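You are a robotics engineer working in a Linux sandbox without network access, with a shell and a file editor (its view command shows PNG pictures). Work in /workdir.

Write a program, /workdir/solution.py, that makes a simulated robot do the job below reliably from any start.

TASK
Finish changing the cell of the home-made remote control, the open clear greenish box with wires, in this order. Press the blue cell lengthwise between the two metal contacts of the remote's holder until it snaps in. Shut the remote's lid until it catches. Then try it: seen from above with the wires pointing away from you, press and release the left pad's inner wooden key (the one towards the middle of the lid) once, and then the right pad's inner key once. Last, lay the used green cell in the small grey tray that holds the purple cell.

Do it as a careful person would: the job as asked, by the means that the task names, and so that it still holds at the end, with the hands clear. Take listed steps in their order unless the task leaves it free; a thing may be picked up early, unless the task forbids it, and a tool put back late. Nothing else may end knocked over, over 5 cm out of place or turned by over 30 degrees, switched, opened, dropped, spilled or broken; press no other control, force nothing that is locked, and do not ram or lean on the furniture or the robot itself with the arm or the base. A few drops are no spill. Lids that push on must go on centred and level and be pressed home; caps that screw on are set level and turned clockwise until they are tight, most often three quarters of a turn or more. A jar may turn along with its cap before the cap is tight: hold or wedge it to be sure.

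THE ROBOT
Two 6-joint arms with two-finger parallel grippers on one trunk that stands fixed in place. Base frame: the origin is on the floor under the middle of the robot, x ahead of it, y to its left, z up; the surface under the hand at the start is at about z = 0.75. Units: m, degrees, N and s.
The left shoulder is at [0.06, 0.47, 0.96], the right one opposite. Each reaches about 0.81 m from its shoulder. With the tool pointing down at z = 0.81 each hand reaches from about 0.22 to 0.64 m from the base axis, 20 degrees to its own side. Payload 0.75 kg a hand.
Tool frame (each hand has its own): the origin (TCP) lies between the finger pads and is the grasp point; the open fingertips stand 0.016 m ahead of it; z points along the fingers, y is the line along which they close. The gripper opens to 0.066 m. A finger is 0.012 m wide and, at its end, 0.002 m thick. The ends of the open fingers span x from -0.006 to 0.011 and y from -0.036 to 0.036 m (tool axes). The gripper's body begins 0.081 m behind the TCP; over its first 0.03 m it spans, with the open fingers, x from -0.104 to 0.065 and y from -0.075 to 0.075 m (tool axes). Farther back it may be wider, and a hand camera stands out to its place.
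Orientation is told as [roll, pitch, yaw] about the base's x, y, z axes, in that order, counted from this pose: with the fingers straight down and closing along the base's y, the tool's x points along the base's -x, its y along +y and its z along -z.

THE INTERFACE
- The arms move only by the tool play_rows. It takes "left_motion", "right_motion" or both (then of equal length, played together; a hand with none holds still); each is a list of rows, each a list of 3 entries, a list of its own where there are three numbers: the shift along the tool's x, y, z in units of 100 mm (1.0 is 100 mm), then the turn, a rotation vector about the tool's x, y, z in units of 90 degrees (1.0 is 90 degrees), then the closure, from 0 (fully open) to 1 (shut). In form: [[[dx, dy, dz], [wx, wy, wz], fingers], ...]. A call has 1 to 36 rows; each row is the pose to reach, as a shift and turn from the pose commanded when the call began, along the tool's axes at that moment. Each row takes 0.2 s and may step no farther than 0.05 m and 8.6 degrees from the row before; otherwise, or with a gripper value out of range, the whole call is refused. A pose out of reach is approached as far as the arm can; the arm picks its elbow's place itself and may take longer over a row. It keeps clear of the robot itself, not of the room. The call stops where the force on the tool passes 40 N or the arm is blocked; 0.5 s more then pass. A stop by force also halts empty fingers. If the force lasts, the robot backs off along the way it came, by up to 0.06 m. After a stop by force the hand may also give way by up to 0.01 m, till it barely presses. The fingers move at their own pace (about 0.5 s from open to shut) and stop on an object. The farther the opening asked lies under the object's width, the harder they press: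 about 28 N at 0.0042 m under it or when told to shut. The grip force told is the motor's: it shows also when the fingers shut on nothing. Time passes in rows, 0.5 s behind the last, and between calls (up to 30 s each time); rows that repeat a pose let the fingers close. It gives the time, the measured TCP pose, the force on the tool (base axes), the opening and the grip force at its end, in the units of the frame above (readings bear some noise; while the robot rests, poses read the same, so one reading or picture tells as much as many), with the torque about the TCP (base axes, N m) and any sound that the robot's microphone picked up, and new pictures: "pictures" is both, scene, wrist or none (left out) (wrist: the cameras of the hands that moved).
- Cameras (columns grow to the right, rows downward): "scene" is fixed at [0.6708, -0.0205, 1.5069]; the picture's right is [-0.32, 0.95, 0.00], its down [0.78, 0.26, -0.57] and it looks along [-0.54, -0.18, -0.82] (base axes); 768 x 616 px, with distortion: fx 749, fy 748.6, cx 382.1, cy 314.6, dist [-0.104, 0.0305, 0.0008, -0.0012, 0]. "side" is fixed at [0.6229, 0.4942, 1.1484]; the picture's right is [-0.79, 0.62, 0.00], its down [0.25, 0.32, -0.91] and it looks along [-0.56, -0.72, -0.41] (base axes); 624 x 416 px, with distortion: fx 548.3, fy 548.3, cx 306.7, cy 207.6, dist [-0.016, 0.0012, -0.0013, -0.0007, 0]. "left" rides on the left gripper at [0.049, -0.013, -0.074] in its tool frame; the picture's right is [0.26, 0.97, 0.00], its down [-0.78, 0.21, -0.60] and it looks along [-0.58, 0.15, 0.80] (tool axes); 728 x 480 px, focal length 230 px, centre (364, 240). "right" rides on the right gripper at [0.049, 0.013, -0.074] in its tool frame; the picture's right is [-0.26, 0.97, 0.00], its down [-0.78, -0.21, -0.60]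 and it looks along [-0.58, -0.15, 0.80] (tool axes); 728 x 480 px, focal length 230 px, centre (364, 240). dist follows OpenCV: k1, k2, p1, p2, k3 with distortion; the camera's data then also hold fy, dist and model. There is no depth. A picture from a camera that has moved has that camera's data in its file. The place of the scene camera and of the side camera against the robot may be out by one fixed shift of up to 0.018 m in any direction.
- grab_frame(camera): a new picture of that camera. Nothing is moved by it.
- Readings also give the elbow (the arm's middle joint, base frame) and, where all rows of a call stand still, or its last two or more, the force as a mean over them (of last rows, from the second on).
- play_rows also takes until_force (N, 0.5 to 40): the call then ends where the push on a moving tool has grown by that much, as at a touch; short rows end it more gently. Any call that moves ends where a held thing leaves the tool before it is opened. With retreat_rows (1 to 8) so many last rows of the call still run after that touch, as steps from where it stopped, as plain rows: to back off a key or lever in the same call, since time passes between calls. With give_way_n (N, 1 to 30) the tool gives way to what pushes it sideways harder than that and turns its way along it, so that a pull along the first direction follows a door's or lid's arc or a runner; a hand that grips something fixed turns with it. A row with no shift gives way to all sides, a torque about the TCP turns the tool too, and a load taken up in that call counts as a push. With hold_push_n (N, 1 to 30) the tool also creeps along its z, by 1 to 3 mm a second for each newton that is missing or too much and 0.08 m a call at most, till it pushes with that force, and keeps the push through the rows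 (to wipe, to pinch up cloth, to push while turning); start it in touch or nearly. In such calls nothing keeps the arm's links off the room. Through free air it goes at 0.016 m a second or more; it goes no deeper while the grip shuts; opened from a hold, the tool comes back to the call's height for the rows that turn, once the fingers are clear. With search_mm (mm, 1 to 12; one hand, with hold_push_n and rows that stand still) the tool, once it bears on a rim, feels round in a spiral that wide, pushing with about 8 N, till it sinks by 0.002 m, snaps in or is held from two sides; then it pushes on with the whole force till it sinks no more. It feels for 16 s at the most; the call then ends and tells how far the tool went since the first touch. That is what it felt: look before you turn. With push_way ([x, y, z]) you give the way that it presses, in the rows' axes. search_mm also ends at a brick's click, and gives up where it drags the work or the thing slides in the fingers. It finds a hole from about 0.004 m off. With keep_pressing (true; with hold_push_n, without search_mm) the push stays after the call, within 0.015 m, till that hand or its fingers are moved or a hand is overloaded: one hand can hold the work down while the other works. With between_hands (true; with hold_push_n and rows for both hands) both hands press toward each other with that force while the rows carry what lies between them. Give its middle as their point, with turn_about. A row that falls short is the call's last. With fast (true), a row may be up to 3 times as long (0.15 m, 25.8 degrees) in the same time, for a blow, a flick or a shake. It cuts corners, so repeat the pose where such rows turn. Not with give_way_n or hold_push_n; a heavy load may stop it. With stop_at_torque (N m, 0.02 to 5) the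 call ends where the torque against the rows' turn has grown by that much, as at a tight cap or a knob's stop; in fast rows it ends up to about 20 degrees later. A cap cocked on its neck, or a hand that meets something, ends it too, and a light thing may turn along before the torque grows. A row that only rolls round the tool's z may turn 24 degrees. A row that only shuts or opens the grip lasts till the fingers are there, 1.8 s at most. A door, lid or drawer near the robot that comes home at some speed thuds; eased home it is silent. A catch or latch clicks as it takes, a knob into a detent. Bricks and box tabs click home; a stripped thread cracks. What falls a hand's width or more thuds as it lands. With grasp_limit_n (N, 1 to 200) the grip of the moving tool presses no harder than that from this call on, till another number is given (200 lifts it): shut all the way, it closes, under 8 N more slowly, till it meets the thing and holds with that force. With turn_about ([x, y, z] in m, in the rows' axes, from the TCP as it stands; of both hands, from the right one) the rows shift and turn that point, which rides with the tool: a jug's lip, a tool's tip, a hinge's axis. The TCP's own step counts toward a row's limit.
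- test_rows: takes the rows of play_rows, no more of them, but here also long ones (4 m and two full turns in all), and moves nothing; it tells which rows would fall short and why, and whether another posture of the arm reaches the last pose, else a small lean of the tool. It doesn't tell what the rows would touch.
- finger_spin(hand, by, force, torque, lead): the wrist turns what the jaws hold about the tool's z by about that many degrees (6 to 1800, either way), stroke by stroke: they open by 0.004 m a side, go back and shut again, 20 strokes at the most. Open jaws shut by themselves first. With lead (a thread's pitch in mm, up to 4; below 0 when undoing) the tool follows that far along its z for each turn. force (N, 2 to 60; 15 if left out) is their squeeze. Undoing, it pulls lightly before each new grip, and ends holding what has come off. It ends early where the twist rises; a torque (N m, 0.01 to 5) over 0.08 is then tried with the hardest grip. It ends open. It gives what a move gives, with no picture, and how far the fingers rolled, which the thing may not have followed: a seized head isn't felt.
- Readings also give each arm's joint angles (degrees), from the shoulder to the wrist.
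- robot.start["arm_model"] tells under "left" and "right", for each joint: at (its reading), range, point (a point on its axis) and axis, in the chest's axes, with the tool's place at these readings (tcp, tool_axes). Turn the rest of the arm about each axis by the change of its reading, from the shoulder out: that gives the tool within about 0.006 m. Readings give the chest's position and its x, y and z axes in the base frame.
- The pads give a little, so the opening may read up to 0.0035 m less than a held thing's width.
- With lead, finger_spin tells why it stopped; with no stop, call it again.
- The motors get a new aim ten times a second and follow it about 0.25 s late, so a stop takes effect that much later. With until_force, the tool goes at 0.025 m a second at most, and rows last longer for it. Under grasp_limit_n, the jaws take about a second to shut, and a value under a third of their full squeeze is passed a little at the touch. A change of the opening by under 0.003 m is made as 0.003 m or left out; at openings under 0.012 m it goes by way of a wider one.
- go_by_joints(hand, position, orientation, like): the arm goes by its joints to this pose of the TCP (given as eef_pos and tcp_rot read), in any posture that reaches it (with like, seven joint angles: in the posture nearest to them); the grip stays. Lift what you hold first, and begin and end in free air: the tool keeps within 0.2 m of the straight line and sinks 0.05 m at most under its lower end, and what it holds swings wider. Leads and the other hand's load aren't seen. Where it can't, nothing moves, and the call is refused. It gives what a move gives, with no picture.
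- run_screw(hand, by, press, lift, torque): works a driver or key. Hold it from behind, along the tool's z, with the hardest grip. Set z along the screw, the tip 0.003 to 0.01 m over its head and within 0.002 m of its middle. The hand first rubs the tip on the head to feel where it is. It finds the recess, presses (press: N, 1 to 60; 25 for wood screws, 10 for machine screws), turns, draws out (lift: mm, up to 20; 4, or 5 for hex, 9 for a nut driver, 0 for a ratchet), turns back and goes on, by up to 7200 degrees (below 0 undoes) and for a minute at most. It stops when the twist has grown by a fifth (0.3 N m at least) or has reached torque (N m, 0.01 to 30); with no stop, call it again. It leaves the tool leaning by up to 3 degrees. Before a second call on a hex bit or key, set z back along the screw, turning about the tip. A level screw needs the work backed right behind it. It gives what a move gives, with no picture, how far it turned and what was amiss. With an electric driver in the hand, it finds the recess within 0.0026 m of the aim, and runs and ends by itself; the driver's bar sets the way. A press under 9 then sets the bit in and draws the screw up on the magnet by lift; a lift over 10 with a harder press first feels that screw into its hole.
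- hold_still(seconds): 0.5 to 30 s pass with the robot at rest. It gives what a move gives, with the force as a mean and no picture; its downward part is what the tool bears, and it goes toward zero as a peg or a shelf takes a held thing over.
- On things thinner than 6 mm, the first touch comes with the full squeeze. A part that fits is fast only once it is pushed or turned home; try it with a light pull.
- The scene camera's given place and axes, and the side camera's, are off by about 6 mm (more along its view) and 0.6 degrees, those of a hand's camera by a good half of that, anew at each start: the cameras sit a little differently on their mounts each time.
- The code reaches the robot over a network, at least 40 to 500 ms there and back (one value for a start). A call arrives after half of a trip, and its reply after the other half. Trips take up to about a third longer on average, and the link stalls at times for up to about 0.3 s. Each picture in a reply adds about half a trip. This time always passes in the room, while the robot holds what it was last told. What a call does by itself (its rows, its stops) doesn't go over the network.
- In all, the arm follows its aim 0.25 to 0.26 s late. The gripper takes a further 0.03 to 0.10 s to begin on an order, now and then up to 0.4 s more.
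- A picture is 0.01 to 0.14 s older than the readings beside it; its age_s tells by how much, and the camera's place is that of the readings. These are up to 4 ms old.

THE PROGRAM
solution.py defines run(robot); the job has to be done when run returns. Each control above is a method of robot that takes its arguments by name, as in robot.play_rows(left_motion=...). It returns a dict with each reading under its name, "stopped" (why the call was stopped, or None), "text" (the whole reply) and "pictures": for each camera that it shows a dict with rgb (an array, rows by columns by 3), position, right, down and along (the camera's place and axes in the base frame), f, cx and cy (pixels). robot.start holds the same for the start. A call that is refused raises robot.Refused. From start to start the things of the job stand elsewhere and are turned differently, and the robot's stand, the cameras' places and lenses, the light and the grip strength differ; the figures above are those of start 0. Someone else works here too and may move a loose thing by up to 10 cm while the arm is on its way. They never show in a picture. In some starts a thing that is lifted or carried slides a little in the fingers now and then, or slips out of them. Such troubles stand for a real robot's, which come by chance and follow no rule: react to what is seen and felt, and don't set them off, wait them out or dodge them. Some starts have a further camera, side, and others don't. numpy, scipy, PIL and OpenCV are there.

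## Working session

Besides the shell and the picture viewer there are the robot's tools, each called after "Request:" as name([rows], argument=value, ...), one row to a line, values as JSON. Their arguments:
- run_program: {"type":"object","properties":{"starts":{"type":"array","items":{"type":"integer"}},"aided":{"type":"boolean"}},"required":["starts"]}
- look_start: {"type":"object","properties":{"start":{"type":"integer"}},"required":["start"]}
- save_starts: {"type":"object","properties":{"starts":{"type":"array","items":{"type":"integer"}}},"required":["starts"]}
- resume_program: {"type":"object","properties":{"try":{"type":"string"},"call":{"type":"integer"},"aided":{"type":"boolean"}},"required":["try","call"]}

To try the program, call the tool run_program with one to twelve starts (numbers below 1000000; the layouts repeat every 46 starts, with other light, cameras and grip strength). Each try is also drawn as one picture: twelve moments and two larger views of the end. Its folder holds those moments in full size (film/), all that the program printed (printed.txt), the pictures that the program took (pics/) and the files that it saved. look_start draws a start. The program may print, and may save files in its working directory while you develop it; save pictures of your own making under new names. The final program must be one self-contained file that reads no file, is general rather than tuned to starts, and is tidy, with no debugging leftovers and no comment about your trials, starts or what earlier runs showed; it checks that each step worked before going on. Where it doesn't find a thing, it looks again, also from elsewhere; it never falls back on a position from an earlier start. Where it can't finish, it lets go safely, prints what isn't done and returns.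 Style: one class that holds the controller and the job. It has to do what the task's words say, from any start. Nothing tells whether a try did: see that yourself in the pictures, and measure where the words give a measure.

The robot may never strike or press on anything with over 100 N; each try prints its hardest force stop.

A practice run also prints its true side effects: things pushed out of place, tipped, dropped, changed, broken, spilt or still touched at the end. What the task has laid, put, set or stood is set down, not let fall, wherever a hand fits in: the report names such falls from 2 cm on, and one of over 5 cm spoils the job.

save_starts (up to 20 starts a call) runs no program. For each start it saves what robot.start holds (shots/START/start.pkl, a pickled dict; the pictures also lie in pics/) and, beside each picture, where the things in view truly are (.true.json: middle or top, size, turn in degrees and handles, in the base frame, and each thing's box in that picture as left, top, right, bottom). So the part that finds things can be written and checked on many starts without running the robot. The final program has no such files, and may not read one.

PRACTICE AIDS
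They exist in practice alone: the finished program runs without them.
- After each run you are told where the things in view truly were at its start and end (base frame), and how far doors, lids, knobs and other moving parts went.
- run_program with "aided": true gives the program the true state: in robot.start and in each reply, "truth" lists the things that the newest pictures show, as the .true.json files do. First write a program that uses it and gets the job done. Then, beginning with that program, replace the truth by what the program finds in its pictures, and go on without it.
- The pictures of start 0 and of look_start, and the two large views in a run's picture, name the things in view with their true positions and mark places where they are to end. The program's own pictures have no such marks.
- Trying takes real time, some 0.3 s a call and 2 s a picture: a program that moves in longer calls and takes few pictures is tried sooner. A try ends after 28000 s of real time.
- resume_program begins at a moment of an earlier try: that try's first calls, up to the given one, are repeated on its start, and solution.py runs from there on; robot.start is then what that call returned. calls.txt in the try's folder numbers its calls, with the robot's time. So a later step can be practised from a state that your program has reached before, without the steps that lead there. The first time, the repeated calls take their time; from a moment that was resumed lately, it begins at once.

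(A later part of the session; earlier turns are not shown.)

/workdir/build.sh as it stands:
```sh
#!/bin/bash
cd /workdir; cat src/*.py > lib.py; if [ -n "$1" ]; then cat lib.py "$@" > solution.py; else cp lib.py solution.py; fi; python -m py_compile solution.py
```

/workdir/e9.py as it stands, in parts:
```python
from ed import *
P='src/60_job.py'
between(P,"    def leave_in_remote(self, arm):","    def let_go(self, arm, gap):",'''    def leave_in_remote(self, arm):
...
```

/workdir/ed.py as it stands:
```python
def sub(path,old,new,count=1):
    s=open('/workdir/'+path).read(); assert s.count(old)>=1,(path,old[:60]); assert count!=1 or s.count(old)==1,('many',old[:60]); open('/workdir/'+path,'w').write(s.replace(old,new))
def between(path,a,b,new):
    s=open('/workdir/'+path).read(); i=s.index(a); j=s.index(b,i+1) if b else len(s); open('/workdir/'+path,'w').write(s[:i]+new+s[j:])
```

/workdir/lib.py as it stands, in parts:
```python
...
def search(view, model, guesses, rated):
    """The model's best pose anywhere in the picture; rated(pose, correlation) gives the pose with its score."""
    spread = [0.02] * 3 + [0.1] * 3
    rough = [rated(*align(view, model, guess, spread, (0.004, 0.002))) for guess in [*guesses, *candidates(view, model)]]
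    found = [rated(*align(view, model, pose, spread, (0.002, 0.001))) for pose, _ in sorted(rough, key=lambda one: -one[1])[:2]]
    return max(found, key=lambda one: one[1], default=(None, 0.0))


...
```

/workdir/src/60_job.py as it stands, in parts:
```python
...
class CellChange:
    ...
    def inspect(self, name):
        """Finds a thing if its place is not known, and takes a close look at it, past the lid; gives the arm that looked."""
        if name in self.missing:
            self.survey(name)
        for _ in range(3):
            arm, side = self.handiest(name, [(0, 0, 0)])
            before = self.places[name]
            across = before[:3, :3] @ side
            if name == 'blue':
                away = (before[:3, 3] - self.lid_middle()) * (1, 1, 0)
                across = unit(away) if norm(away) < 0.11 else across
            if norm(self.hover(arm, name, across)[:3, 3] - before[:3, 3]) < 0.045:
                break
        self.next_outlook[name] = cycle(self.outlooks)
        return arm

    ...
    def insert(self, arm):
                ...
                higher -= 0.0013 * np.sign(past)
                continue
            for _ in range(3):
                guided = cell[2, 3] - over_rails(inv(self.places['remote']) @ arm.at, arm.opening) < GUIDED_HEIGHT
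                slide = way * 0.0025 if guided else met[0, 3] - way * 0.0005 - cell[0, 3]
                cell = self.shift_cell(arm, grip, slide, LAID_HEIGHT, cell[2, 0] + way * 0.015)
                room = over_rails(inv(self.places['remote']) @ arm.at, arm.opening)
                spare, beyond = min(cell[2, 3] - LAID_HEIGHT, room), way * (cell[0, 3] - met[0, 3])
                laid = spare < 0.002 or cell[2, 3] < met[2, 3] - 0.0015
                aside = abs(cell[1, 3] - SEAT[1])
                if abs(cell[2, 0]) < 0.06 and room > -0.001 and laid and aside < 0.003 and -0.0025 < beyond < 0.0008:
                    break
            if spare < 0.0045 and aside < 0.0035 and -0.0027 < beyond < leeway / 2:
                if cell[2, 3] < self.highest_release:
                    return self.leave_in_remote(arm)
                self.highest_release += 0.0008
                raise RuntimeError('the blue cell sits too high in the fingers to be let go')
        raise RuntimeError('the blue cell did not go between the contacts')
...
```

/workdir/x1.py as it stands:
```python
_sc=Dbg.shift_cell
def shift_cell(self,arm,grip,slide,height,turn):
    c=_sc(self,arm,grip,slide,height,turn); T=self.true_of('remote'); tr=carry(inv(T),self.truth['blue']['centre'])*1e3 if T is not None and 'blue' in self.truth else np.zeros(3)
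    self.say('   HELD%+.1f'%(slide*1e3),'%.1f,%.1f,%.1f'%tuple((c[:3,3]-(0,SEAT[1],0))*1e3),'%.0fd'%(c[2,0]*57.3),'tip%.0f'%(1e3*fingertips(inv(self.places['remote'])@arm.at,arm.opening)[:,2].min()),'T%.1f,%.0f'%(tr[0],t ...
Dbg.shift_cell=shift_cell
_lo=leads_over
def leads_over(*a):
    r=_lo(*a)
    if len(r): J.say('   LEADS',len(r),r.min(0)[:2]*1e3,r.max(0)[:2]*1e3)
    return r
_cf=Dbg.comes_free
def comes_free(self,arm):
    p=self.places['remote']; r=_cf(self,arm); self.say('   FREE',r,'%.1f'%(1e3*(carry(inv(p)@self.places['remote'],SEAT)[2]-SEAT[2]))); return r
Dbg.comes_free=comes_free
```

```bash
cd /workdir; sed -n 27,90p runs/078_start194/log.txt | cut -c1-180; python ins.py 078 077 | cut -c1-150
```

```text
insert right t=53/35
 lower right remote t=53/35
   20 right remote [0.8] 0.1s d[4.5 1.3 0. ] tip[ 0.1  1.2 40.2] cell[ 2.6  1.3 43.4] [ 0.1 -8.2] true[ 2.1  1.9 44. ] lid 120 rc [ 385 -117] -177
   21 right remote [0.79] 0.1s d[-0.3  0.6  0.3] tip[ -6.4 -19.4  29.9] cell[ -3.7 -19.2  33. ] [  0.3 -12.9] true[ -4.  -18.8  34. ] lid 120 rc [ 385 -117] -177
   22 right remote [0.78] 0.1s d[-0.2 -0.1 -0. ] tip[ -6.5 -20.6  23.1] cell[ -3.9 -20.5  26. ] [ -0.2 -12.7] true[ -4.  -19.8  27. ] lid 120 rc [ 385 -117] -177
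   23 right remote [0.78] 0.1s d[-0.2  0.5 -0.3] tip[ -8.3 -22.1  19.3] cell[ -5.7 -21.9  22.5] [  0.3 -12. ] true[ -6.1 -21.7  23. ] lid 120 rc [ 385 -117] -177
     move right 79.3 3 err [ 0.2  1.4 -0.9] str 0.755 lean 12
   24 right remote [0.77] 0.1s d[-0.2 -0.1  0.3] tip[ -5.6 -23.1  18.7] cell[ -2.8 -22.9  21.4] [  0.4 -11.9] true[ -3.2 -22.9  23. ] lid 120 rc [ 385 -117] -177
   HELD+3.5 -3.1,-0.7,21.9 -11d tip17 T-3.2,23
     move right 81.1 3 err [ 0.5  0.9 -0. ] str 0.755 lean 11
   25 right remote [0.77] 0.1s d[ 0.  -0.3  0. ] tip[ -3.1 -22.7  19.5] cell[  0.1 -22.6  22. ] [  0.4 -11.5] true[ -1.2 -22.   24. ] lid 120 rc [ 385 -117] -177
   HELD+3.5 -0.7,-0.3,22.8 -10d tip18 T-1.2,24
     move right 82.9 3 err [-0.7  0.8 -0.9] str 0.758 lean 10
   26 right remote [0.77] 0.1s d[-1.1 -0.2 -0.2] tip[ -0.5 -22.6  18.6] cell[  2.7 -22.6  21.1] [  0.2 -10.4] true[  1.8 -22.1  23. ] lid 121 rc [ 384 -117] -177
   HELD+3.5 1.9,-0.2,21.9 -9d tip17 T1.8,23
     move right 84.7 3 err [-1.8  0.5 -0.7] str 0.758 lean 9
   27 right remote [0.76] 0.1s d[-4.4  0.3 -0.1] tip[ -0.6 -21.9  18.5] cell[  2.6 -21.9  21. ] [-1.  -8.9] true[  1.5 -21.2  23. ] lid 121 rc [ 380 -117] -176
   HELD+3.5 1.7,0.5,21.9 -7d tip17 T1.5,23
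     move right 86.7 4 err [1.9 0.9 2.6] str 0.782 lean 4
   28 right remote [0.74] 0.1s d[-0.6  0.3  0.4] tip[ -0.9 -22.   14.9] cell[  1.7 -22.   18.1] [-0.7 -1.3] true[  1.1 -22.2  20. ] lid 121 rc [ 380 -117] -175
   HELD+2.5 1.1,0.3,18.5 -2d tip14 T1.1,20
 leave_in_remote right t=87/73
     move right 90.2 4 err [-2.2 -1.9 -6.1] str 0.784 lean 4
   29 right remote [0.77] 0.1s d[-0.7 -1.8 -5.2] tip[  0.9 -20.7  21. ] lid 122 rc [ 379 -118] -175
   FREE True -0.3
     move right 92.0 3 err [-1.   1.3 -3.3] str 0.785 lean 3
   30 right remote [0.85] 0.1s d[ 1.3 -2.6  0.6] tip[ 24.1 -19.3  50.4] lid 122 rc [ 379 -118] -175
   30 right blue [0.98] 0.0s d[ 2.9 -4.6 -2.3] tip[26.6  1.6 33.7]
   cell_in [ -0.8 -21.6  15.5] [57.2 -0.7  2.8] true [  0.2 -21.1  15. ] 18
     move right 94.7 2 err [1.4 2.3 1.7] str 0.723 lean 2
   31 right remote [0.82] 0.1s d[ 1.3  0.8 -1.5] tip[25.  32.  54.7] lid 122 rc [ 379 -118] -175
   measured 0.83 [ -0.6 -21.6  15.5] [56.1  0.3 11.5]
press_cell 12 t=95/81
   32 right remote [0.83] 0.1s d[-1.4 -0.1  1.7] tip[ 13.5 -22.2  47.5] lid 122 rc [ 379 -118] -175
   33 right remote [0.82] 0.0s d[-0.3  0.5 -0.1] tip[ 13.  -21.2  36.6] lid 122 rc [ 379 -118] -175
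   34 right remote [0.81] 0.1s d[0.1 0.2 0.2] tip[ 12.1 -22.3  27.5] lid 122 rc [ 379 -118] -175
   push 12 '' -18.0 lean 1
   35 right remote [0.04, 0.87] 1.7s d[-10.6  -0.5  -0.5] tip[ 10.8 -17.9  53.2] lid 122 rc [ 369 -118] -174
   35 right blue [0.55, 0.85] 0.3s d[-10.5   0.9   1.7] tip[12.4  3.2 35.9]
   cell_in [ -1.5 -21.7  17.4] [57.3 -1.6  0.2] true [  0.8 -21.2  14. ] 22
     move right 109.9 2 err [ 3.2 -0.1  2. ] str 0.710 lean 1
   36 right remote [0.82] 0.1s d[ 2.1  0.1 -1.4] tip[23.6 34.1 54.7] lid 122 rc [ 369 -118] -174
   measured 0.89 [ -0.7 -22.1  14.2] [55.9  0.  12.6]
press_cell 17 t=110/95
   37 right remote [0.83] 0.1s d[-1.8  0.   1.8] tip[ 10.9 -22.2  45.8] lid 122 rc [ 369 -118] -174
   38 right remote [0.82] 0.1s d[-0.1  0.1  0. ] tip[ 14.6 -22.1  37.3] lid 122 rc [ 369 -118] -174
   39 right remote [0.82] 0.1s d[0.  0.3 0.1] tip[ 13.7 -21.9  28.8] lid 122 rc [ 369 -118] -174
   push 17 '' -23.0 lean 2
   40 right remote [0.09, 0.87] 2.1s d[-9.4 -1.6 -0.4] tip[ 15.  -19.8  52.1] lid 122 rc [ 359 -119] -173
   40 right blue [0.6, 0.73] 0.1s d[-10.   -1.   -1.2] tip[19.3  1.4 34.5]
   cell_in [ -1.3 -21.8  16. ] [57.1 -0.9  5.1] true [ -0.6 -21.1  14. ] 21
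   41 right remote [0.81] 0.1s d[ 2.   0.2 -1.5] tip[27.7 34.2 54.4] lid 122 rc [ 359 -119] -173
   measured 0.87 [ -0.7 -22.1  13.8] [56.  -0.1 12.3]
press_cell 22 t=125/109
   42 right remote [0.83] 0.1s d[-1.7  0.   1.5] tip[ 12.2 -21.8  49.7] lid 122 rc [ 359 -119] -173
   43 right remote [0.82] 0.1s d[-0.5  0.3  0.1] tip[ 13.5 -22.5  36.7] lid 122 rc [ 359 -119] -173
   44 right remote [0.81] 0.1s d[0.3 0.1 0.4] tip[ 12.8 -22.6  27.2] lid 122 rc [ 359 -119] -173
   push 22 '' -28.0 lean 2
   45 right remote [0.12, 0.85] 1.4s d[-31.7  -5.4  -0.6] tip[-10.3 -19.4  51.2] lid 122 rc [ 328 -125] -171
   45 right blue [0.38, 0.26] 0.1s d[-32.4  -5.3   0.1] tip[-6.3  1.  35.7]
   cell_in [ -1.3 -21.3  16.1] [57.1 -0.8  4.5] true [  0.7 -21.4  14. ] 18
     move right 140.6 3 err [0.5 1.6 3.8] str 0.657 lean 1
   46 right remote [0.82] 0.1s d[ 2.3 -0.8 -1.3] tip[26.8 31.2 55.9] lid 122 rc [ 328 -125] -171
   measured 0.92 [ -0.6 -21.6  13.7] [56.3 -0.4 10.6]
077_172 n4 met --1.4,0.4,21.9 tip15 T-2.0,22 rel -0.1,1.4,17.5 1d tip12 T-0.7,18 L6 s1 o0 p4 r0 ok z15 t-2
078_196 n7 met +0.6,2.5,18.8 tip13 T1.9,21 rel 0.6,3.0,17.5 -0d tip12 T0.7,20 L7 s1 o0 p0 r5 BAD z13 t15
077_168 n7 met --1.9,-0.2,21.3 tip14 T-1.4,21 rel -0.4,-0.7,17.6 -1d tip11 T-0.2,18 L2 s-1 o0 p0 r0 ok z14 t-4
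077_176 n4 met +1.7,-0.0,19.7 tip13 T1.2,20 rel 1.0,1.0,17.8 -1d tip12 T0.2,16 L8 s1 o0 p0 r15 ok z14 t0
078_188 n5 met --0.6,-0.7,20.9 tip14 T-1.3,21 rel -0.3,-1.5,17.8 1d tip12 T-1.0,18 L4 s1 o0 p0 r0 ok z14 t-2
078_199 n4 met --2.0,1.5,20.0 tip13 T-2.2,20 rel -0.8,2.5,17.8 0d tip12 T-0.7,17 L25 s1 o2 p23 r10 ok z16 t-2
077_167 n4 met --2.5,-0.4,15.8 tip8 T0.0,15 rel -2.7,-0.5,17.9 1d tip11 T-0.2,17 L27 s-1 o2 p27 r-15 ok z14 t-5
077_173 n4 met +2.6,-1.3,22.4 tip16 T2.4,22 rel 1.4,-1.8,18.0 -1d tip12 T1.1,18 L3 s1 o0 p0 r0 ok z14 t-3
077_187 n5 met -0.3,0.4,20.7 tip13 T-1.8,22 rel 1.3,1.0,18.1 1d tip11 T-1.4,20 L15 s-1 o1 p12 r0 ok z14 t3
078_192 n4 met --1.0,-2.3,20.1 tip13 T-2.3,21 rel -0.4,-1.5,18.1 2d tip12 T-0.7,19 L8 s1 o0 p0 r0 ok z14 t-1
078_194 n5 met +1.7,0.5,21.9 tip17 T1.5,23 rel 1.1,0.3,18.5 -2d tip14 T1.1,20 L4 s-1 o0 p0 r0 BAD z16 t12
078_195 n14 met +1.5,-0.8,20.2 tip13 T1.7,21 rel 0.5,-1.2,18.5 -1d tip12 T-0.0,19 L5 s-1 o0 p0 r0 ok z14 t5
078_173 n9 met +1.7,-1.3,20.6 tip15 T1.4,21 rel 0.8,-0.7,18.9 -1d tip14 T0.1,20 L7 s-1 o0 p0 r0 ok z15 t5
078_187 n4 met -0.4,0.6,20.9 tip13 T-2.6,23 rel 1.2,1.0,19.2 1d tip12 T-0.8,21 L14 s-1 o1 p12 r5 ok z14 t-1
078_201 n5 met --1.5,2.4,21.8 tip14 T-1.8,23 rel -0.5,1.8,19.2 0d tip12 T-0.7,20 L11 s1 o0 p4 r0 ok z14 t-2
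24 all; 9 low
```

```bash
cd /workdir; cat ins.py; grep -n "LAID_HEIGHT\|TIP_FLOOR\|GUIDED_HEIGHT" src/3*.py; python ins.py 068 071 074 075 076 077 078 | awk '{print}' | wc -l
```

```text
import sys,glob,re
rows=[]
for r in sys.argv[1:]:
  for d in sorted(glob.glob(f'runs/{r}*')):
    try: L=open(d+'/log.txt').read().split('\n')
    except: continue
    held=[]; lean=''; plan=''
    for i,l in enumerate(L):
        if 'plan ' in l: plan=' '.join(l.split()[6:]).replace('side ','s').replace('off ','o').replace('pitch ','p').replace('roll ','r').replace('.0','')
        if ' move ' in l and not held[-1:]==['done']: lean=l.split()[-1]; st=l.split()[-3]
        if 'HELD' in l: held.append((l.split(),lean,st))
        if 'leave_in_remote' in l and held:
            out='?'
            for m in L[i:]:
                if 'measured' in m:
                    v=[float(x) for x in re.findall(r'-?\d+\.?\d*',m)]; out='%s z%.0f t%.0f'%('BAD' if abs(v[-1])>8.6 else 'ok',v[3],v[-1]); break
                if 'snap' in m: out='snap'; break
            h,ln,st=held[-1]; met=[x for x in held if '3.5' in x[0][0]][-1][0]
            rows.append((float(h[1].split(',')[2]),f'{d[5:8]}_{d[14:]} n{len(held)} met {met[0][4]}{met[1]} {met[3]} {met[4]} rel {h[1]} {h[2]} {h[3]} {h[4]} L{ln} {plan} {out}')); held=[]
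for z,r in sorted(rows):
    if z>17.4 or 'BAD' in r: print(r)
print(len(rows),'all;',sum(z<=17.4 for z,_ in rows),'low')
src/38_models.py:25:TIP_FLOOR, LAID_HEIGHT, GUIDED_HEIGHT, DIP = 0.0118, 0.0152, 0.0205, np.radians(13)
38
```

```bash
cd /workdir; sed -e "s/if z>17.4 or 'BAD' in r: print(r)/print(r)/" ins.py > ins2.py; python ins2.py 058 068 071 074 075 076 077 078 > /tmp/ins.txt; python - <<'E'
import re,numpy as np
rows=[]
for l in open('/tmp/ins.txt'):
    m=re.search(r'rel (\S+) (\S+)d tip(\d+) T(\S+),(\d+) L(\d+).* (ok|BAD|snap)',l)
    if m:
        x,y,z=map(float,m[1].split(',')); way=1 if 'met +' in l else -1
        rows.append((z,float(m[5]),int(m[3]),way*x,way*float(m[4]),way*float(m[2]),int(m[6]),m[7]=='BAD',l.split()[0]))
print(len(rows))
for r in rows:
    if r[7]: print('BAD',r)
for lo,hi in((0,16),(16,17),(17,18),(18,19),(19,20),(20,21),(21,30)):
    s=[r for r in rows if lo<=r[0]<hi]; t=[r for r in rows if lo<=r[1]<hi]
    print(lo,hi,'est',len(s),sum(r[7] for r in s),'| true',len(t),sum(r[7] for r in t))
for r in sorted(rows,key=lambda r:r[1]):
    if r[1]>=19: print(r)
E
```

```text
89
BAD (16.1, 18.0, 10, -0.4, 0.9, -1.0, 9, True, '068_83')
BAD (17.5, 20.0, 12, 0.6, 0.7, -0.0, 7, True, '078_196')
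BAD (18.4, 20.0, 12, 1.9, 1.0, -1.0, 5, True, '075_158')
BAD (18.5, 20.0, 14, 1.1, 1.1, -2.0, 4, True, '078_194')
BAD (19.9, 20.0, 12, 0.9, 1.2, -1.0, 13, True, '076_166')
BAD (20.2, 20.0, 14, -0.2, -2.0, -1.0, 21, True, '058_71')
BAD (20.3, 19.0, 15, 1.6, -1.4, -1.0, 21, True, '075_163')
0 16 est 17 0 | true 9 0
16 17 est 19 1 | true 10 0
17 18 est 25 1 | true 26 0
18 19 est 18 2 | true 21 1
19 20 est 8 1 | true 8 1
20 21 est 2 2 | true 12 5
21 30 est 0 0 | true 3 0
(17.2, 19.0, 12, -0.1, 0.7, -1.0, 5, False, '068_80')
(17.2, 19.0, 12, -0.6, 0.7, -1.0, 5, False, '075_162')
(18.1, 19.0, 12, 0.4, 0.7, -2.0, 8, False, '078_192')
(18.3, 19.0, 12, 0.9, 0.7, -2.0, 6, False, '074_150')
(18.3, 19.0, 11, 0.7, 0.8, -1.0, 6, False, '075_152')
(18.5, 19.0, 12, 0.5, -0.0, -1.0, 5, False, '078_195')
(18.7, 19.0, 13, 0.3, 0.8, -1.0, 9, False, '075_155')
(20.3, 19.0, 15, 1.6, -1.4, -1.0, 21, True, '075_163')
(17.5, 20.0, 12, 0.6, 0.7, -0.0, 7, True, '078_196')
(18.1, 20.0, 11, -1.3, 1.4, -1.0, 15, False, '077_187')
(18.4, 20.0, 12, 1.9, 1.0, -1.0, 5, True, '075_158')
(18.5, 20.0, 14, 1.1, 1.1, -2.0, 4, True, '078_194')
(18.9, 20.0, 12, 0.2, 1.1, -1.0, 3, False, '071_96')
(18.9, 20.0, 14, 0.8, 0.1, -1.0, 7, False, '078_173')
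(19.0, 20.0, 13, 0.3, 0.4, -2.0, 7, False, '071_215')
(19.1, 20.0, 13, 1.1, 1.1, -1.0, 8, False, '076_164')
(19.2, 20.0, 12, 0.5, 0.7, -0.0, 11, False, '078_201')
(19.5, 20.0, 11, 0.6, 1.0, -1.0, 3, False, '074_142')
(19.9, 20.0, 12, 0.9, 1.2, -1.0, 13, True, '076_166')
(20.2, 20.0, 14, -0.2, -2.0, -1.0, 21, True, '058_71')
(18.4, 21.0, 13, -0.4, -0.7, -1.0, 6, False, '058_69')
(19.2, 21.0, 12, -1.2, 0.8, -1.0, 14, False, '078_187')
(17.4, 24.0, 12, -1.6, 0.6, -1.0, 26, False, '071_206')
```

```bash
cd /workdir; python - <<'E'
from ed import sub
sub('src/60_job.py',"""            for _ in range(3):
                guided =""","""            for again in range(3):
                guided =""")
sub('src/60_job.py',"""                laid = spare < 0.002 or cell[2, 3] < met[2, 3] - 0.0015
""","""                laid = spare < 0.0018 or (again and cell[2, 3] < met[2, 3] - 0.0015)
""")
E
./build.sh dbg.py x1.py; sed -n 1,90p src/38_models.py
```

```text
KEY, LID_EDGE, LID_HAZE, BLUE = (210, 176, 124), (160, 162, 140), (94, 94, 72), (35, 96, 190)
KEYS = ((-24, -13.4, -4.2, 14), (17.4, 27, -2.1, 15), (-40.7, -23.3, 13.8, 24.7), (26.8, 43.7, 15.4, 25.2),
        (-40.8, -23.9, -12.8, -2.7), (26.1, 42.1, -12.2, -2.8), (-52.1, -41.5, -1, 14.4), (43.1, 52.6, -2.6, 14.4))
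LID_PARTS = parts_of([(*key, 24, 24.6, KEY, None) for key in KEYS], [
    (0.7, LID_EDGE, rim_of(-49.2, 47.3, -37.1, 32.9, 19.3)), (0.6, LID_EDGE, rim_of(-45.9, 47.3, -33.7, 29.8, 19.9)),
    *[(0.7, LID_EDGE, [(x, -35, 20), (x, 31.5, 20)]) for x in (-16.2, -13.4, 16.3)]])
CELL_PARTS = parts_of([], [(11.6, BLUE, [(-23.9, -22.3, 10.4), (22.7, -22.3, 10.4)])])

TRAY_RIM, TRAY_WALL, TRAY_FLOOR = (153, 163, 166), (76, 81, 85), (116, 125, 126)
PURPLE, PRINT, PURPLE_AT = (140, 92, 195), (199, 181, 220), mm(0, 24.5, 11.2)
TRAYS = [model_of(  # the purple cell may lie anywhere along its slot
    box_corners(-46, 46, -41, 41, 0, 14),
    parts_of([(-41.7, 41.7, -37.8, 37.8, 0, 2.6, TRAY_WALL, None), (-38, 38, -26.8, 26.8, 0, 2.9, TRAY_FLOOR, None)],
             [*[(2.7, TRAY_RIM, [(-37.2, y, 7.7), (37.2, y, 7.7)]) for y in (-11.3, 11.3)],
              (12.8, PURPLE, [(x - 22.8, 24.5, 11.2), (x + 21.7, 24.5, 11.2)])]),
    parts_of([], [(2.5, TRAY_RIM, rim_of(-40.5, 40.5, -35.6, 35.6, 13, 9.3)),
                  *[(1.9, PRINT, [(x - 14.6, y, 15.5), (x + 15.4, y, 15.5)]) for y in (22.7, 28)]])) for x in (0, -10, 10)]

HINGE, SEAT, CATCH = mm(0, -37.7, 14), mm(0.2, -22.2, 9), mm(2, 26, 20)
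INNER_KEYS = {'left': mm(-18.2, 5, 20), 'right': mm(21.7, 6.5, 20)}
# Shifts from the left pad's inner key to bare places on the lid; they are mirrored for the right pad.
BRACES = [mm(x, y, 0) for x, y in ((-9, -28), (1, -29), (11, -25), (19, -17), (22, -7), (21, 1), (20, 10), (16, 18), (11, 21))]
LID_OPEN, LID_AJAR, LID_STAGES = np.radians(121), 1.0, np.radians([0, 20, 45, 95])
LID_DEPTH, LID_THICKNESS, LID_SHADOW = mm(70.7, 6, 98)
TIP_FLOOR, LAID_HEIGHT, GUIDED_HEIGHT, DIP = 0.0118, 0.0152, 0.0205, np.radians(13)

# The ridges that no lead may cross; the point that a lead bends round; how far inside its crossings it is pinched, as a
# share of their spread; the fingers' height and widest gap for that; and the places to leave it, one for each try.
CLEARINGS = {
    'remote': SimpleNamespace(
        ridges=[mm((x, y, 14), (to_x, to_y, 14)) for x, y, to_x, to_y in (
            (-48.7, -34, -48.7, 30), (-46, 32, -8, 32), (10, 32, 45, 32), (47.3, 30, 47.3, -34))],
        source=mm(0, -15, 14), inward=0.3, least_spread=0.015, height=0.0142, gap=0.062,
        asides=mm((60, 95, 14), (75, 80, 14), (45, 110, 14))),
    'tray': SimpleNamespace(
        ridges=[mm((-21, y, 8), (21, y, 8)) for y in (-11.3, 11.3)],
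        source=mm(0, 0, 8), inward=0, least_spread=0, height=0.01, gap=0.025,
        asides=mm((80, 0, 8), (90, -20, 8), (90, 20, 8)))}

# Where a cell is brought: its places, the heights above them at which the hand looks again, how far it keeps from the
# lid while it is high, how near it has to come, how low the fingers may go, and how far they open.
BERTHS = {
    'remote': SimpleNamespace(
        places=[rigid(SEAT + mm(0, 0, 12))], lifts=mm(22, 12, 5, 0), lead=mm(0, 20, 0),
        tolerance=mm(2, 1.6, 1.4), floor=0.012, gap=0.019),
    'tray': SimpleNamespace(
        places=[rigid(mm(0, -0.5, 12), (0, 0, yaw)) for yaw in (0, np.pi)], lifts=mm(28, 14, 0), lead=0,
        tolerance=mm(5, 2.5, 3), floor=0, gap=0.019)}


def on_holder(cell):
    """Whether a cell (remote's frame) lies so that it can be pressed home."""
    return abs(cell[0, 0]) > 0.94 and all(np.abs(cell[:3, 3] - SEAT) < mm(5, 4, 13))


def is_seated(cell):
    return on_holder(cell) and abs(cell[2, 0]) < 0.08 and cell[2, 3] < SEAT[2] + 0.0013


def leads_over(view, place, ridges):
    """Points where a lead lies across these pale ridges of a thing; it shows as a dark or coloured gap in them."""
    gaps, lines = [], [np.linspace(a, b, int(norm(b - a) / 0.0005)) for a, b in ridges]
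    for points in lines:
        across = np.outer(mm(-0.8, -0.4, 0, 0.4, 0.8), np.cross((0, 0, 1), unit(points[-1] - points[0])))
        pixels = project(view, carry(inv(view.pose) @ place, points[:, None] + across))
        pale = uniform_filter1d(sample(view.rgb[..., :2].min(2), pixels).max(1), 5)
        gaps.append(np.c_[points, pale][sample(view.free, pixels).min(1) > 0.99])
    gaps = np.vstack(gaps)
    return gaps[gaps[:, 3] < 0.52 * np.median(gaps[:, 3]), :3]


def lid_pose(angle):
    """Takes points of the shut lid to where they are when it is open by angle."""
    return turned(np.eye(4), (angle, 0, 0), HINGE)


def lid_point(angle, radius, out):
    """A point between the two pads, so far from the hinge and so far out from the lid's underside."""
    return carry(lid_pose(angle), HINGE + (CATCH[0], radius, out))


def remote_model(lid):
    """The remote with its lid open by this angle; once that is nearly shut, the cell is in its holder."""
    hull, layers = box_corners(-51, 49.5, -40, 35, 0, 14), [BOX_PARTS]
    if lid < LID_AJAR:
        hull = np.vstack([hull, carry(lid_pose(lid), box_corners(-53, 53, -6, 28, 26, 27))])
        layers = [(*BOX_PARTS[:2], 0.6 * BOX_PARTS[2] + 0.4 * np.array(LID_HAZE)), CELL_PARTS]
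    return model_of(hull, *layers, (carry(lid_pose(lid), LID_PARTS[0]), *LID_PARTS[1:]))
```

Request:
run_program(starts=[147,239,285,331,160,252,298,344,307,353,399,445], aided=true)

```text
start 147: the program ran to its end; ended at 342 s after 221 calls; force stops 0; side effects: none; picture: runs/079_start147/film.png
truly, at the start (base frame, m): remote control middle [0.496, 0.001, 0.76], turned 97.0 degrees; remote control lid middle [0.557, 0.007, 0.792], turned to 120.3 degrees (shut 0.0, open 125.0); left pad inner key middle [0.567, -0.01, 0.795], slid to -0.0 (shut 0.0, open 0.002); right pad inner key middle [0.562, 0.031, 0.797], slid to -0.0 (shut 0.0, open 0.002); lithium cell middle [0.27, -0.059, 0.757], turned 41.0 degrees; cell tray top [0.34, 0.05, 0.753], turned -90.0 degrees; lithium cell middle [0.3, -0.22, 0.757], turned -90.0 degrees; craft stick middle [0.44, 0.135, 0.751], turned -87.0 degrees; blue and red wire middle [0.388, 0.054, 0.762]; green and black wire middle [0.39, 0.054, 0.761]; craft stick middle [0.447, 0.162, 0.751], turned -80.0 degrees; near gear motor middle [0.439, 0.085, 0.755], turned -62.0 degrees; near gear motor flag middle [0.459, 0.095, 0.755], turned to 0.0 degrees (shut 0.0, open 360.0); lithium cell middle [0.364, 0.05, 0.761], turned -89.0 degrees; near small motor middle [0.445, 0.065, 0.758], turned -80.0 degrees; near small motor flag middle [0.45, 0.066, 0.758], turned to -0.0 degrees (shut 0.0, open 360.0)
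truly, at the end (base frame, m): remote control middle [0.463, 0.019, 0.76], turned 71.0 degrees; remote control lid middle [0.464, 0.018, 0.77], turned to -0.0 degrees (shut 0.0, open 125.0); left pad inner key middle [0.452, 0.003, 0.775], slid to -0.0 (shut 0.0, open 0.002); right pad inner key middle [0.464, 0.042, 0.775], slid to -0.0 (shut 0.0, open 0.002); lithium cell middle [0.339, 0.037, 0.761], turned 87.0 degrees; cell tray top [0.339, 0.035, 0.753], turned -92.0 degrees; craft stick offcut middle [0.375, 0.45, 0.751], turned -18.0 degrees; spare motor middle [0.385, -0.46, 0.758], turned -30.0 degrees; solder coil middle [0.44, -0.49, 0.754], turned -90.0 degrees; spare motor middle [0.39, -0.56, 0.758], turned -110.0 degrees; cardboard plate middle [0.45, 0.34, 0.751], turned -86.0 degrees; cardboard plate middle [0.45, 0.52, 0.751], turned -97.0 degrees; craft stick offcut middle [0.375, 0.252, 0.751], turned 10.0 degrees; brass tip cleaner middle [0.525, -0.465, 0.761], turned -90.0 degrees; craft stick middle [0.44, 0.216, 0.751], turned -82.0 degrees; craft stick offcut middle [0.528, 0.272, 0.751], turned -155.0 degrees
truly, parts that move: remote control lid turns from 0 (shut) to 125 (open) degrees: 120.3 at the start, -0 to 124.4 on the way, -0 at the end; left pad inner key slides from 0 (shut) to 2 (open) mm: -0 at the start, -0 to 1.5 on the way, -0 at the end; right pad inner key slides from 0 (shut) to 2 (open) mm: -0 at the start, -0 to 1.5 on the way, -0 at the end; near gear motor flag turns from 0 (shut) to 360 (open) degrees: 0 at the start, 0 to 0 on the way, 0 at the end; near small motor flag turns from 0 (shut) to 360 (open) degrees: -0 at the start, -0 to 47090.6 on the way, 47090.6 at the end; far gear motor flag turns from 0 (shut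) to 360 (open) degrees: -0 at the start, -0 to -0 on the way, -0 at the end; left pad outer key slides from 0 (shut) to 2 (open) mm: -0 at the start, -0 to -0 on the way, -0 at the end; test button slides from 0 (shut) to 2 (open) mm: -0 at the start, -0 to -0 on the way, -0 at the end
The job is done.

start 239: the program ran to its end; ended at 406 s after 264 calls; force stops 0; side effects: none; picture: runs/079_start239/film.png
truly, at the start (base frame, m): remote control middle [0.496, 0.001, 0.76], turned 97.0 degrees; remote control lid middle [0.557, 0.007, 0.792], turned to 120.3 degrees (shut 0.0, open 125.0); left pad inner key middle [0.567, -0.01, 0.795], slid to -0.0 (shut 0.0, open 0.002); right pad inner key middle [0.562, 0.031, 0.797], slid to -0.0 (shut 0.0, open 0.002); lithium cell middle [0.27, -0.059, 0.757], turned 41.0 degrees; cell tray top [0.34, 0.05, 0.753], turned -90.0 degrees; lithium cell middle [0.3, -0.22, 0.757], turned -90.0 degrees; lithium cell middle [0.364, 0.05, 0.761], turned -89.0 degrees; cell tray middle [0.34, 0.05, 0.757], turned -90.0 degrees; blue and red wire middle [0.388, 0.054, 0.762]; green and black wire middle [0.39, 0.054, 0.761]; far gear motor flag middle [0.47, -0.103, 0.755], turned to -0.0 degrees (shut 0.0, open 360.0); far small motor middle [0.419, -0.015, 0.758], turned -34.0 degrees; green and black wire middle [0.476, -0.044, 0.764]; far gear motor middle [0.488, -0.09, 0.755], turned 123.0 degrees; blue and red wire middle [0.486, -0.049, 0.763]
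truly, at the end (base frame, m): remote control middle [0.495, 0.017, 0.76], turned 80.0 degrees; remote control lid middle [0.497, 0.016, 0.77], turned to -0.0 degrees (shut 0.0, open 125.0); left pad inner key middle [0.487, -0.001, 0.775], slid to -0.0 (shut 0.0, open 0.002); right pad inner key middle [0.492, 0.04, 0.775], slid to -0.0 (shut 0.0, open 0.002); lithium cell middle [0.339, 0.052, 0.761], turned 88.0 degrees; cell tray top [0.34, 0.05, 0.753], turned -90.0 degrees; spare motor middle [0.385, -0.46, 0.758], turned -30.0 degrees; craft stick offcut middle [0.375, 0.45, 0.751], turned -18.0 degrees; solder coil middle [0.44, -0.49, 0.754], turned -90.0 degrees; spare motor middle [0.39, -0.56, 0.758], turned -110.0 degrees; cardboard plate middle [0.45, 0.34, 0.751], turned -86.0 degrees; cardboard plate middle [0.45, 0.52, 0.751], turned -97.0 degrees; craft stick offcut middle [0.375, 0.252, 0.751], turned 10.0 degrees; brass tip cleaner middle [0.525, -0.465, 0.761], turned -90.0 degrees; craft stick middle [0.44, 0.216, 0.751], turned -82.0 degrees; craft stick offcut middle [0.528, 0.272, 0.751], turned -155.0 degrees
truly, parts that move: remote control lid turns from 0 (shut) to 125 (open) degrees: 120.3 at the start, -0 to 125 on the way, -0 at the end; left pad inner key slides from 0 (shut) to 2 (open) mm: -0 at the start, -0 to 1.5 on the way, -0 at the end; right pad inner key slides from 0 (shut) to 2 (open) mm: -0 at the start, -0 to -0 on the way, -0 at the end; far gear motor flag turns from 0 (shut) to 360 (open) degrees: -0 at the start, -0 to -0 on the way, -0 at the end; glue gun switch turns from -13 (shut) to 13 (open) degrees: -13 at the start, -13 to -13 on the way, -13 at the end; test button slides from 0 (shut) to 2 (open) mm: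 -0 at the start, -0 to -0 on the way, -0 at the end; left pad forward key slides from 0 (shut) to 2 (open) mm: -0 at the start, -0 to -0 on the way, -0 at the end; left pad outer key slides from 0 (shut) to 2 (open) mm: -0 at the start, -0 to -0 on the way, -0 at the end
Setback: the green cell has moved.
Setback: the green cell has slid in the fingers.
The job is done.

start 285: the program ran to its end; ended at 398 s after 282 calls; force stops 0; side effects: none; picture: runs/079_start285/film.png
truly, at the start (base frame, m): remote control middle [0.496, 0.001, 0.76], turned 97.0 degrees; remote control lid middle [0.557, 0.007, 0.792], turned to 120.3 degrees (shut 0.0, open 125.0); left pad inner key middle [0.567, -0.01, 0.795], slid to -0.0 (shut 0.0, open 0.002); right pad inner key middle [0.562, 0.031, 0.797], slid to -0.0 (shut 0.0, open 0.002); lithium cell middle [0.27, -0.059, 0.757], turned 41.0 degrees; cell tray top [0.34, 0.05, 0.753], turned -90.0 degrees; craft stick middle [0.447, 0.162, 0.751], turned -80.0 degrees; craft stick middle [0.44, 0.135, 0.751], turned -87.0 degrees; craft stick middle [0.454, 0.189, 0.751], turned -87.0 degrees; craft stick middle [0.44, 0.216, 0.751], turned -82.0 degrees; craft stick offcut middle [0.375, 0.252, 0.751], turned 10.0 degrees; blue and red wire middle [0.388, 0.054, 0.762]; near gear motor middle [0.439, 0.085, 0.755], turned -62.0 degrees; green and black wire middle [0.39, 0.054, 0.761]; near gear motor flag middle [0.459, 0.095, 0.755], turned to 0.0 degrees (shut 0.0, open 360.0); lithium cell middle [0.364, 0.05, 0.761], turned -89.0 degrees
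truly, at the end (base frame, m): remote control middle [0.476, 0.027, 0.76], turned 73.0 degrees; remote control lid middle [0.477, 0.026, 0.77], turned to -0.0 degrees (shut 0.0, open 125.0); left pad inner key middle [0.465, 0.011, 0.775], slid to -0.0 (shut 0.0, open 0.002); right pad inner key middle [0.475, 0.05, 0.775], slid to -0.0 (shut 0.0, open 0.002); lithium cell middle [0.342, 0.04, 0.761], turned 89.0 degrees; cell tray top [0.343, 0.036, 0.753], turned -91.0 degrees; spare motor middle [0.385, -0.46, 0.758], turned -30.0 degrees; craft stick offcut middle [0.375, 0.45, 0.751], turned -18.0 degrees; solder coil middle [0.44, -0.49, 0.754], turned -90.0 degrees; spare motor middle [0.39, -0.56, 0.758], turned -110.0 degrees; cardboard plate middle [0.45, 0.34, 0.751], turned -86.0 degrees; cardboard plate middle [0.45, 0.52, 0.751], turned -97.0 degrees; craft stick offcut middle [0.375, 0.252, 0.751], turned 10.0 degrees; brass tip cleaner middle [0.525, -0.465, 0.761], turned -90.0 degrees; craft stick offcut middle [0.525, 0.435, 0.751], turned -75.0 degrees; craft stick middle [0.44, 0.216, 0.751], turned -82.0 degrees
truly, parts that move: remote control lid turns from 0 (shut) to 125 (open) degrees: 120.3 at the start, -0 to 125 on the way, -0 at the end; left pad inner key slides from 0 (shut) to 2 (open) mm: -0 at the start, -0 to 1.5 on the way, -0 at the end; right pad inner key slides from 0 (shut) to 2 (open) mm: -0 at the start, -0 to 1.5 on the way, -0 at the end; near gear motor flag turns from 0 (shut) to 360 (open) degrees: 0 at the start, 0 to 0 on the way, 0 at the end; far gear motor flag turns from 0 (shut) to 360 (open) degrees: -0 at the start, -0 to -0 on the way, -0 at the end; test button slides from 0 (shut) to 2 (open) mm: -0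 at the start, -0 to -0 on the way, -0 at the end; left pad forward key slides from 0 (shut) to 2 (open) mm: -0 at the start, -0 to -0 on the way, -0 at the end; left pad outer key slides from 0 (shut) to 2 (open) mm: -0 at the start, -0 to -0 on the way, -0 at the end
The job is done.

start 331: the program ran to its end; ended at 416 s after 292 calls; force stops 0; side effects: none; picture: runs/079_start331/film.png
truly, at the start (base frame, m): remote control middle [0.496, 0.001, 0.76], turned 97.0 degrees; remote control lid middle [0.557, 0.007, 0.792], turned to 120.3 degrees (shut 0.0, open 125.0); left pad inner key middle [0.567, -0.01, 0.795], slid to -0.0 (shut 0.0, open 0.002); right pad inner key middle [0.562, 0.031, 0.797], slid to -0.0 (shut 0.0, open 0.002); lithium cell middle [0.27, -0.059, 0.757], turned 41.0 degrees; cell tray top [0.34, 0.05, 0.753], turned -90.0 degrees; lithium cell middle [0.364, 0.05, 0.761], turned -89.0 degrees; blue and red wire middle [0.388, 0.054, 0.762]; green and black wire middle [0.39, 0.054, 0.761]; cell tray middle [0.34, 0.05, 0.757], turned -90.0 degrees; near gear motor middle [0.439, 0.085, 0.755], turned -62.0 degrees; near small motor middle [0.445, 0.065, 0.758], turned -80.0 degrees; near small motor flag middle [0.45, 0.066, 0.758], turned to -0.0 degrees (shut 0.0, open 360.0); craft stick middle [0.44, 0.135, 0.751], turned -87.0 degrees; near gear motor flag middle [0.459, 0.095, 0.755], turned to 0.0 degrees (shut 0.0, open 360.0); lithium cell middle [0.3, -0.22, 0.757], turned -90.0 degrees
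truly, at the end (base frame, m): remote control middle [0.467, 0.019, 0.76], turned 75.0 degrees; remote control lid middle [0.469, 0.018, 0.77], turned to -0.0 degrees (shut 0.0, open 125.0); left pad inner key middle [0.458, 0.002, 0.775], slid to -0.0 (shut 0.0, open 0.002); right pad inner key middle [0.467, 0.042, 0.775], slid to -0.0 (shut 0.0, open 0.002); lithium cell middle [0.348, 0.042, 0.761], turned 87.0 degrees; cell tray top [0.347, 0.039, 0.753], turned -91.0 degrees; craft stick offcut middle [0.375, 0.45, 0.751], turned -18.0 degrees; spare motor middle [0.385, -0.46, 0.758], turned -30.0 degrees; solder coil middle [0.44, -0.49, 0.754], turned -90.0 degrees; spare motor middle [0.39, -0.56, 0.758], turned -110.0 degrees; cardboard plate middle [0.45, 0.34, 0.751], turned -86.0 degrees; cardboard plate middle [0.45, 0.52, 0.751], turned -97.0 degrees; craft stick offcut middle [0.375, 0.252, 0.751], turned 10.0 degrees; brass tip cleaner middle [0.525, -0.465, 0.761], turned -90.0 degrees; craft stick middle [0.44, 0.216, 0.751], turned -82.0 degrees; test button middle [0.581, -0.392, 0.765], slid to -0.0 (shut 0.0, open 0.002)
truly, parts that move: remote control lid turns from 0 (shut) to 125 (open) degrees: 120.3 at the start, -0 to 125 on the way, -0 at the end; left pad inner key slides from 0 (shut) to 2 (open) mm: -0 at the start, -0 to 1.5 on the way, -0 at the end; right pad inner key slides from 0 (shut) to 2 (open) mm: -0 at the start, -0 to 1.5 on the way, -0 at the end; near small motor flag turns from 0 (shut) to 360 (open) degrees: -0 at the start, -0 to 45856.3 on the way, 45856.3 at the end; near gear motor flag turns from 0 (shut) to 360 (open) degrees: 0 at the start, 0 to 0 on the way, 0 at the end; far gear motor flag turns from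 0 (shut) to 360 (open) degrees: -0 at the start, -0 to -0 on the way, 0 at the end; test button slides from 0 (shut) to 2 (open) mm: -0 at the start, -0 to -0 on the way, -0 at the end; right pad forward key slides from 0 (shut) to 2 (open) mm: -0 at the start, -0 to -0 on the way, -0 at the end
The job is done.

start 160: the program ran to its end; ended at 298 s after 200 calls; force stops 0; side effects: none; picture: runs/079_start160/film.png
truly, at the start (base frame, m): remote control middle [0.399, 0.014, 0.779], turned 56.0 degrees; remote control lid middle [0.456, -0.025, 0.773], turned to 122.2 degrees (shut 0.0, open 125.0); left pad inner key middle [0.453, -0.044, 0.771], slid to -0.0 (shut 0.0, open 0.002); right pad inner key middle [0.477, -0.011, 0.773], slid to -0.0 (shut 0.0, open 0.002); lithium cell middle [0.303, 0.083, 0.757], turned -96.0 degrees; cell tray top [0.39, 0.15, 0.753], turned -90.0 degrees; lithium cell middle [0.414, 0.15, 0.761], turned -89.0 degrees; cell tray middle [0.39, 0.15, 0.757], turned -90.0 degrees; blue and red wire middle [0.425, 0.036, 0.765]; green and black wire middle [0.421, 0.036, 0.764]; near small motor flag middle [0.402, 0.03, 0.758], turned to -5.7 degrees (shut 0.0, open 360.0); craft stick middle [0.49, 0.235, 0.751], turned -87.0 degrees; blue and red wire middle [0.501, 0.044, 0.769]; green and black wire middle [0.505, 0.043, 0.768]; right pad outer key middle [0.491, 0.01, 0.774], slid to -0.0 (shut 0.0, open 0.002); right pad reverse key middle [0.474, 0.006, 0.767], slid to -0.0 (shut 0.0, open 0.002)
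truly, at the end (base frame, m): remote control middle [0.386, 0.044, 0.771], turned 43.0 degrees; remote control lid middle [0.388, 0.04, 0.781], turned to -0.0 degrees (shut 0.0, open 125.0); left pad inner key middle [0.371, 0.032, 0.787], slid to -0.0 (shut 0.0, open 0.002); right pad inner key middle [0.4, 0.06, 0.789], slid to -0.0 (shut 0.0, open 0.002); lithium cell middle [0.391, 0.149, 0.761], turned -91.0 degrees; cell tray top [0.39, 0.15, 0.753], turned -90.0 degrees; craft stick offcut middle [0.425, 0.352, 0.751], turned 10.0 degrees; spare motor middle [0.44, -0.46, 0.758], turned -110.0 degrees; spare motor middle [0.435, -0.36, 0.758], turned -30.0 degrees; craft stick offcut middle [0.425, 0.55, 0.751], turned -18.0 degrees; cardboard plate middle [0.5, 0.44, 0.751], turned -86.0 degrees; wire snippet middle [0.46, -0.33, 0.751], turned -70.0 degrees; solder coil middle [0.49, -0.39, 0.754], turned -90.0 degrees; craft stick middle [0.49, 0.316, 0.751], turned -82.0 degrees; craft stick middle [0.504, 0.289, 0.751], turned -87.0 degrees; craft stick middle [0.497, 0.262, 0.751], turned -80.0 degrees
truly, parts that move: remote control lid turns from 0 (shut) to 125 (open) degrees: 122.2 at the start, -0 to 125 on the way, -0 at the end; left pad inner key slides from 0 (shut) to 2 (open) mm: -0 at the start, -0 to 1.5 on the way, -0 at the end; right pad inner key slides from 0 (shut) to 2 (open) mm: -0 at the start, -0 to 1.5 on the way, -0 at the end; near small motor flag turns from 0 (shut) to 360 (open) degrees: -5.7 at the start, -5.7 to 86060.6 on the way, 86060.6 at the end; right pad outer key slides from 0 (shut) to 2 (open) mm: -0 at the start, -0 to -0 on the way, -0 at the end; right pad reverse key slides from 0 (shut) to 2 (open) mm: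 -0 at the start, -0 to -0 on the way, -0 at the end; left pad outer key slides from 0 (shut) to 2 (open) mm: -0 at the start, -0 to -0 on the way, -0 at the end; left pad forward key slides from 0 (shut) to 2 (open) mm: -0 at the start, -0 to -0 on the way, -0 at the end
The job is done.

start 252: the program ran to its end; ended at 405 s after 276 calls; force stops 0; side effects: none; picture: runs/079_start252/film.png
truly, at the start (base frame, m): remote control middle [0.399, 0.014, 0.779], turned 56.0 degrees; remote control lid middle [0.456, -0.025, 0.773], turned to 122.2 degrees (shut 0.0, open 125.0); left pad inner key middle [0.453, -0.044, 0.771], slid to -0.0 (shut 0.0, open 0.002); right pad inner key middle [0.477, -0.011, 0.773], slid to -0.0 (shut 0.0, open 0.002); lithium cell middle [0.303, 0.083, 0.757], turned -96.0 degrees; cell tray top [0.39, 0.15, 0.753], turned -90.0 degrees; lithium cell middle [0.414, 0.15, 0.761], turned -89.0 degrees; cell tray middle [0.39, 0.15, 0.757], turned -90.0 degrees; lithium cell middle [0.35, -0.12, 0.757], turned -90.0 degrees; green and black wire middle [0.421, 0.036, 0.764]; blue and red wire middle [0.425, 0.036, 0.765]; near small motor flag middle [0.402, 0.03, 0.758], turned to -5.7 degrees (shut 0.0, open 360.0); near small motor middle [0.401, 0.025, 0.758], turned -9.0 degrees; left pad outer key middle [0.439, -0.068, 0.771], slid to -0.0 (shut 0.0, open 0.002); left pad forward key middle [0.457, -0.062, 0.777], slid to -0.0 (shut 0.0, open 0.002); left pad reverse key middle [0.436, -0.049, 0.765], slid to -0.0 (shut 0.0, open 0.002)
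truly, at the end (base frame, m): remote control middle [0.401, 0.045, 0.77], turned 38.0 degrees; remote control lid middle [0.402, 0.041, 0.78], turned to -0.0 degrees (shut 0.0, open 125.0); left pad inner key middle [0.385, 0.034, 0.786], slid to -0.0 (shut 0.0, open 0.002); right pad inner key middle [0.416, 0.06, 0.788], slid to -0.0 (shut 0.0, open 0.002); lithium cell middle [0.393, 0.152, 0.761], turned -89.0 degrees; cell tray top [0.395, 0.152, 0.753], turned -90.0 degrees; craft stick offcut middle [0.425, 0.352, 0.751], turned 10.0 degrees; spare motor middle [0.44, -0.46, 0.758], turned -110.0 degrees; spare motor middle [0.435, -0.36, 0.758], turned -30.0 degrees; wire snippet middle [0.46, -0.329, 0.751], turned -70.0 degrees; solder coil middle [0.49, -0.39, 0.754], turned -90.0 degrees; craft stick middle [0.49, 0.316, 0.751], turned -82.0 degrees; craft stick middle [0.504, 0.289, 0.751], turned -87.0 degrees; craft stick middle [0.497, 0.262, 0.751], turned -80.0 degrees; pliers middle [0.455, -0.632, 0.756], turned -78.0 degrees; craft stick middle [0.49, 0.235, 0.751], turned -87.0 degrees
truly, parts that move: remote control lid turns from 0 (shut) to 125 (open) degrees: 122.2 at the start, -0 to 125 on the way, -0 at the end; left pad inner key slides from 0 (shut) to 2 (open) mm: -0 at the start, -0 to 1.5 on the way, -0 at the end; right pad inner key slides from 0 (shut) to 2 (open) mm: -0 at the start, -0 to 1.5 on the way, -0 at the end; near small motor flag turns from 0 (shut) to 360 (open) degrees: -5.7 at the start, -6.4 to 49820.7 on the way, 49820.7 at the end; left pad outer key slides from 0 (shut) to 2 (open) mm: -0 at the start, -0 to -0 on the way, -0 at the end; left pad forward key slides from 0 (shut) to 2 (open) mm: -0 at the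 start, -0 to -0 on the way, -0 at the end; left pad reverse key slides from 0 (shut) to 2 (open) mm: -0 at the start, -0 to -0 on the way, -0 at the end; test button slides from 0 (shut) to 2 (open) mm: -0 at the start, -0 to -0 on the way, -0 at the end
Setback: the remote is not where it was.
Setback: the tray is not where it was.
The job is done.

start 298: the program ran to its end; ended at 285 s after 197 calls; force stops 0; side effects: none; picture: runs/079_start298/film.png
truly, at the start (base frame, m): remote control middle [0.399, 0.014, 0.779], turned 56.0 degrees; remote control lid middle [0.456, -0.025, 0.773], turned to 122.2 degrees (shut 0.0, open 125.0); left pad inner key middle [0.453, -0.044, 0.771], slid to -0.0 (shut 0.0, open 0.002); right pad inner key middle [0.477, -0.011, 0.773], slid to -0.0 (shut 0.0, open 0.002); lithium cell middle [0.303, 0.083, 0.757], turned -96.0 degrees; cell tray top [0.39, 0.15, 0.753], turned -90.0 degrees; left pad outer key middle [0.439, -0.068, 0.771], slid to -0.0 (shut 0.0, open 0.002); left pad forward key middle [0.457, -0.063, 0.777], slid to -0.0 (shut 0.0, open 0.002); lithium cell middle [0.35, -0.12, 0.757], turned -90.0 degrees; left pad reverse key middle [0.436, -0.049, 0.765], slid to -0.0 (shut 0.0, open 0.002); right pad forward key middle [0.495, -0.008, 0.779], slid to -0.0 (shut 0.0, open 0.002); near gear motor flag middle [0.476, -0.019, 0.755], turned to 0.0 degrees (shut 0.0, open 360.0); right pad reverse key middle [0.474, 0.006, 0.767], slid to -0.0 (shut 0.0, open 0.002); right pad outer key middle [0.491, 0.01, 0.774], slid to -0.0 (shut 0.0, open 0.002); near gear motor middle [0.467, 0.002, 0.755], turned -156.0 degrees; lithium cell middle [0.414, 0.15, 0.761], turned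 -89.0 degrees
truly, at the end (base frame, m): remote control middle [0.383, 0.032, 0.771], turned 56.0 degrees; remote control lid middle [0.386, 0.029, 0.781], turned to -0.0 degrees (shut 0.0, open 125.0); left pad inner key middle [0.372, 0.017, 0.787], slid to -0.0 (shut 0.0, open 0.002); right pad inner key middle [0.394, 0.051, 0.789], slid to -0.0 (shut 0.0, open 0.002); lithium cell middle [0.39, 0.147, 0.761], turned 90.0 degrees; cell tray top [0.39, 0.15, 0.753], turned -90.0 degrees; spare motor middle [0.44, -0.46, 0.758], turned -110.0 degrees; craft stick offcut middle [0.425, 0.352, 0.751], turned 10.0 degrees; spare motor middle [0.435, -0.36, 0.758], turned -30.0 degrees; craft stick offcut middle [0.425, 0.55, 0.751], turned -18.0 degrees; solder coil middle [0.49, -0.39, 0.754], turned -90.0 degrees; cardboard plate middle [0.5, 0.44, 0.751], turned -86.0 degrees; craft stick middle [0.49, 0.316, 0.751], turned -82.0 degrees; craft stick middle [0.504, 0.289, 0.751], turned -87.0 degrees; pliers middle [0.454, -0.632, 0.756], turned -78.0 degrees; craft stick middle [0.497, 0.262, 0.751], turned -80.0 degrees
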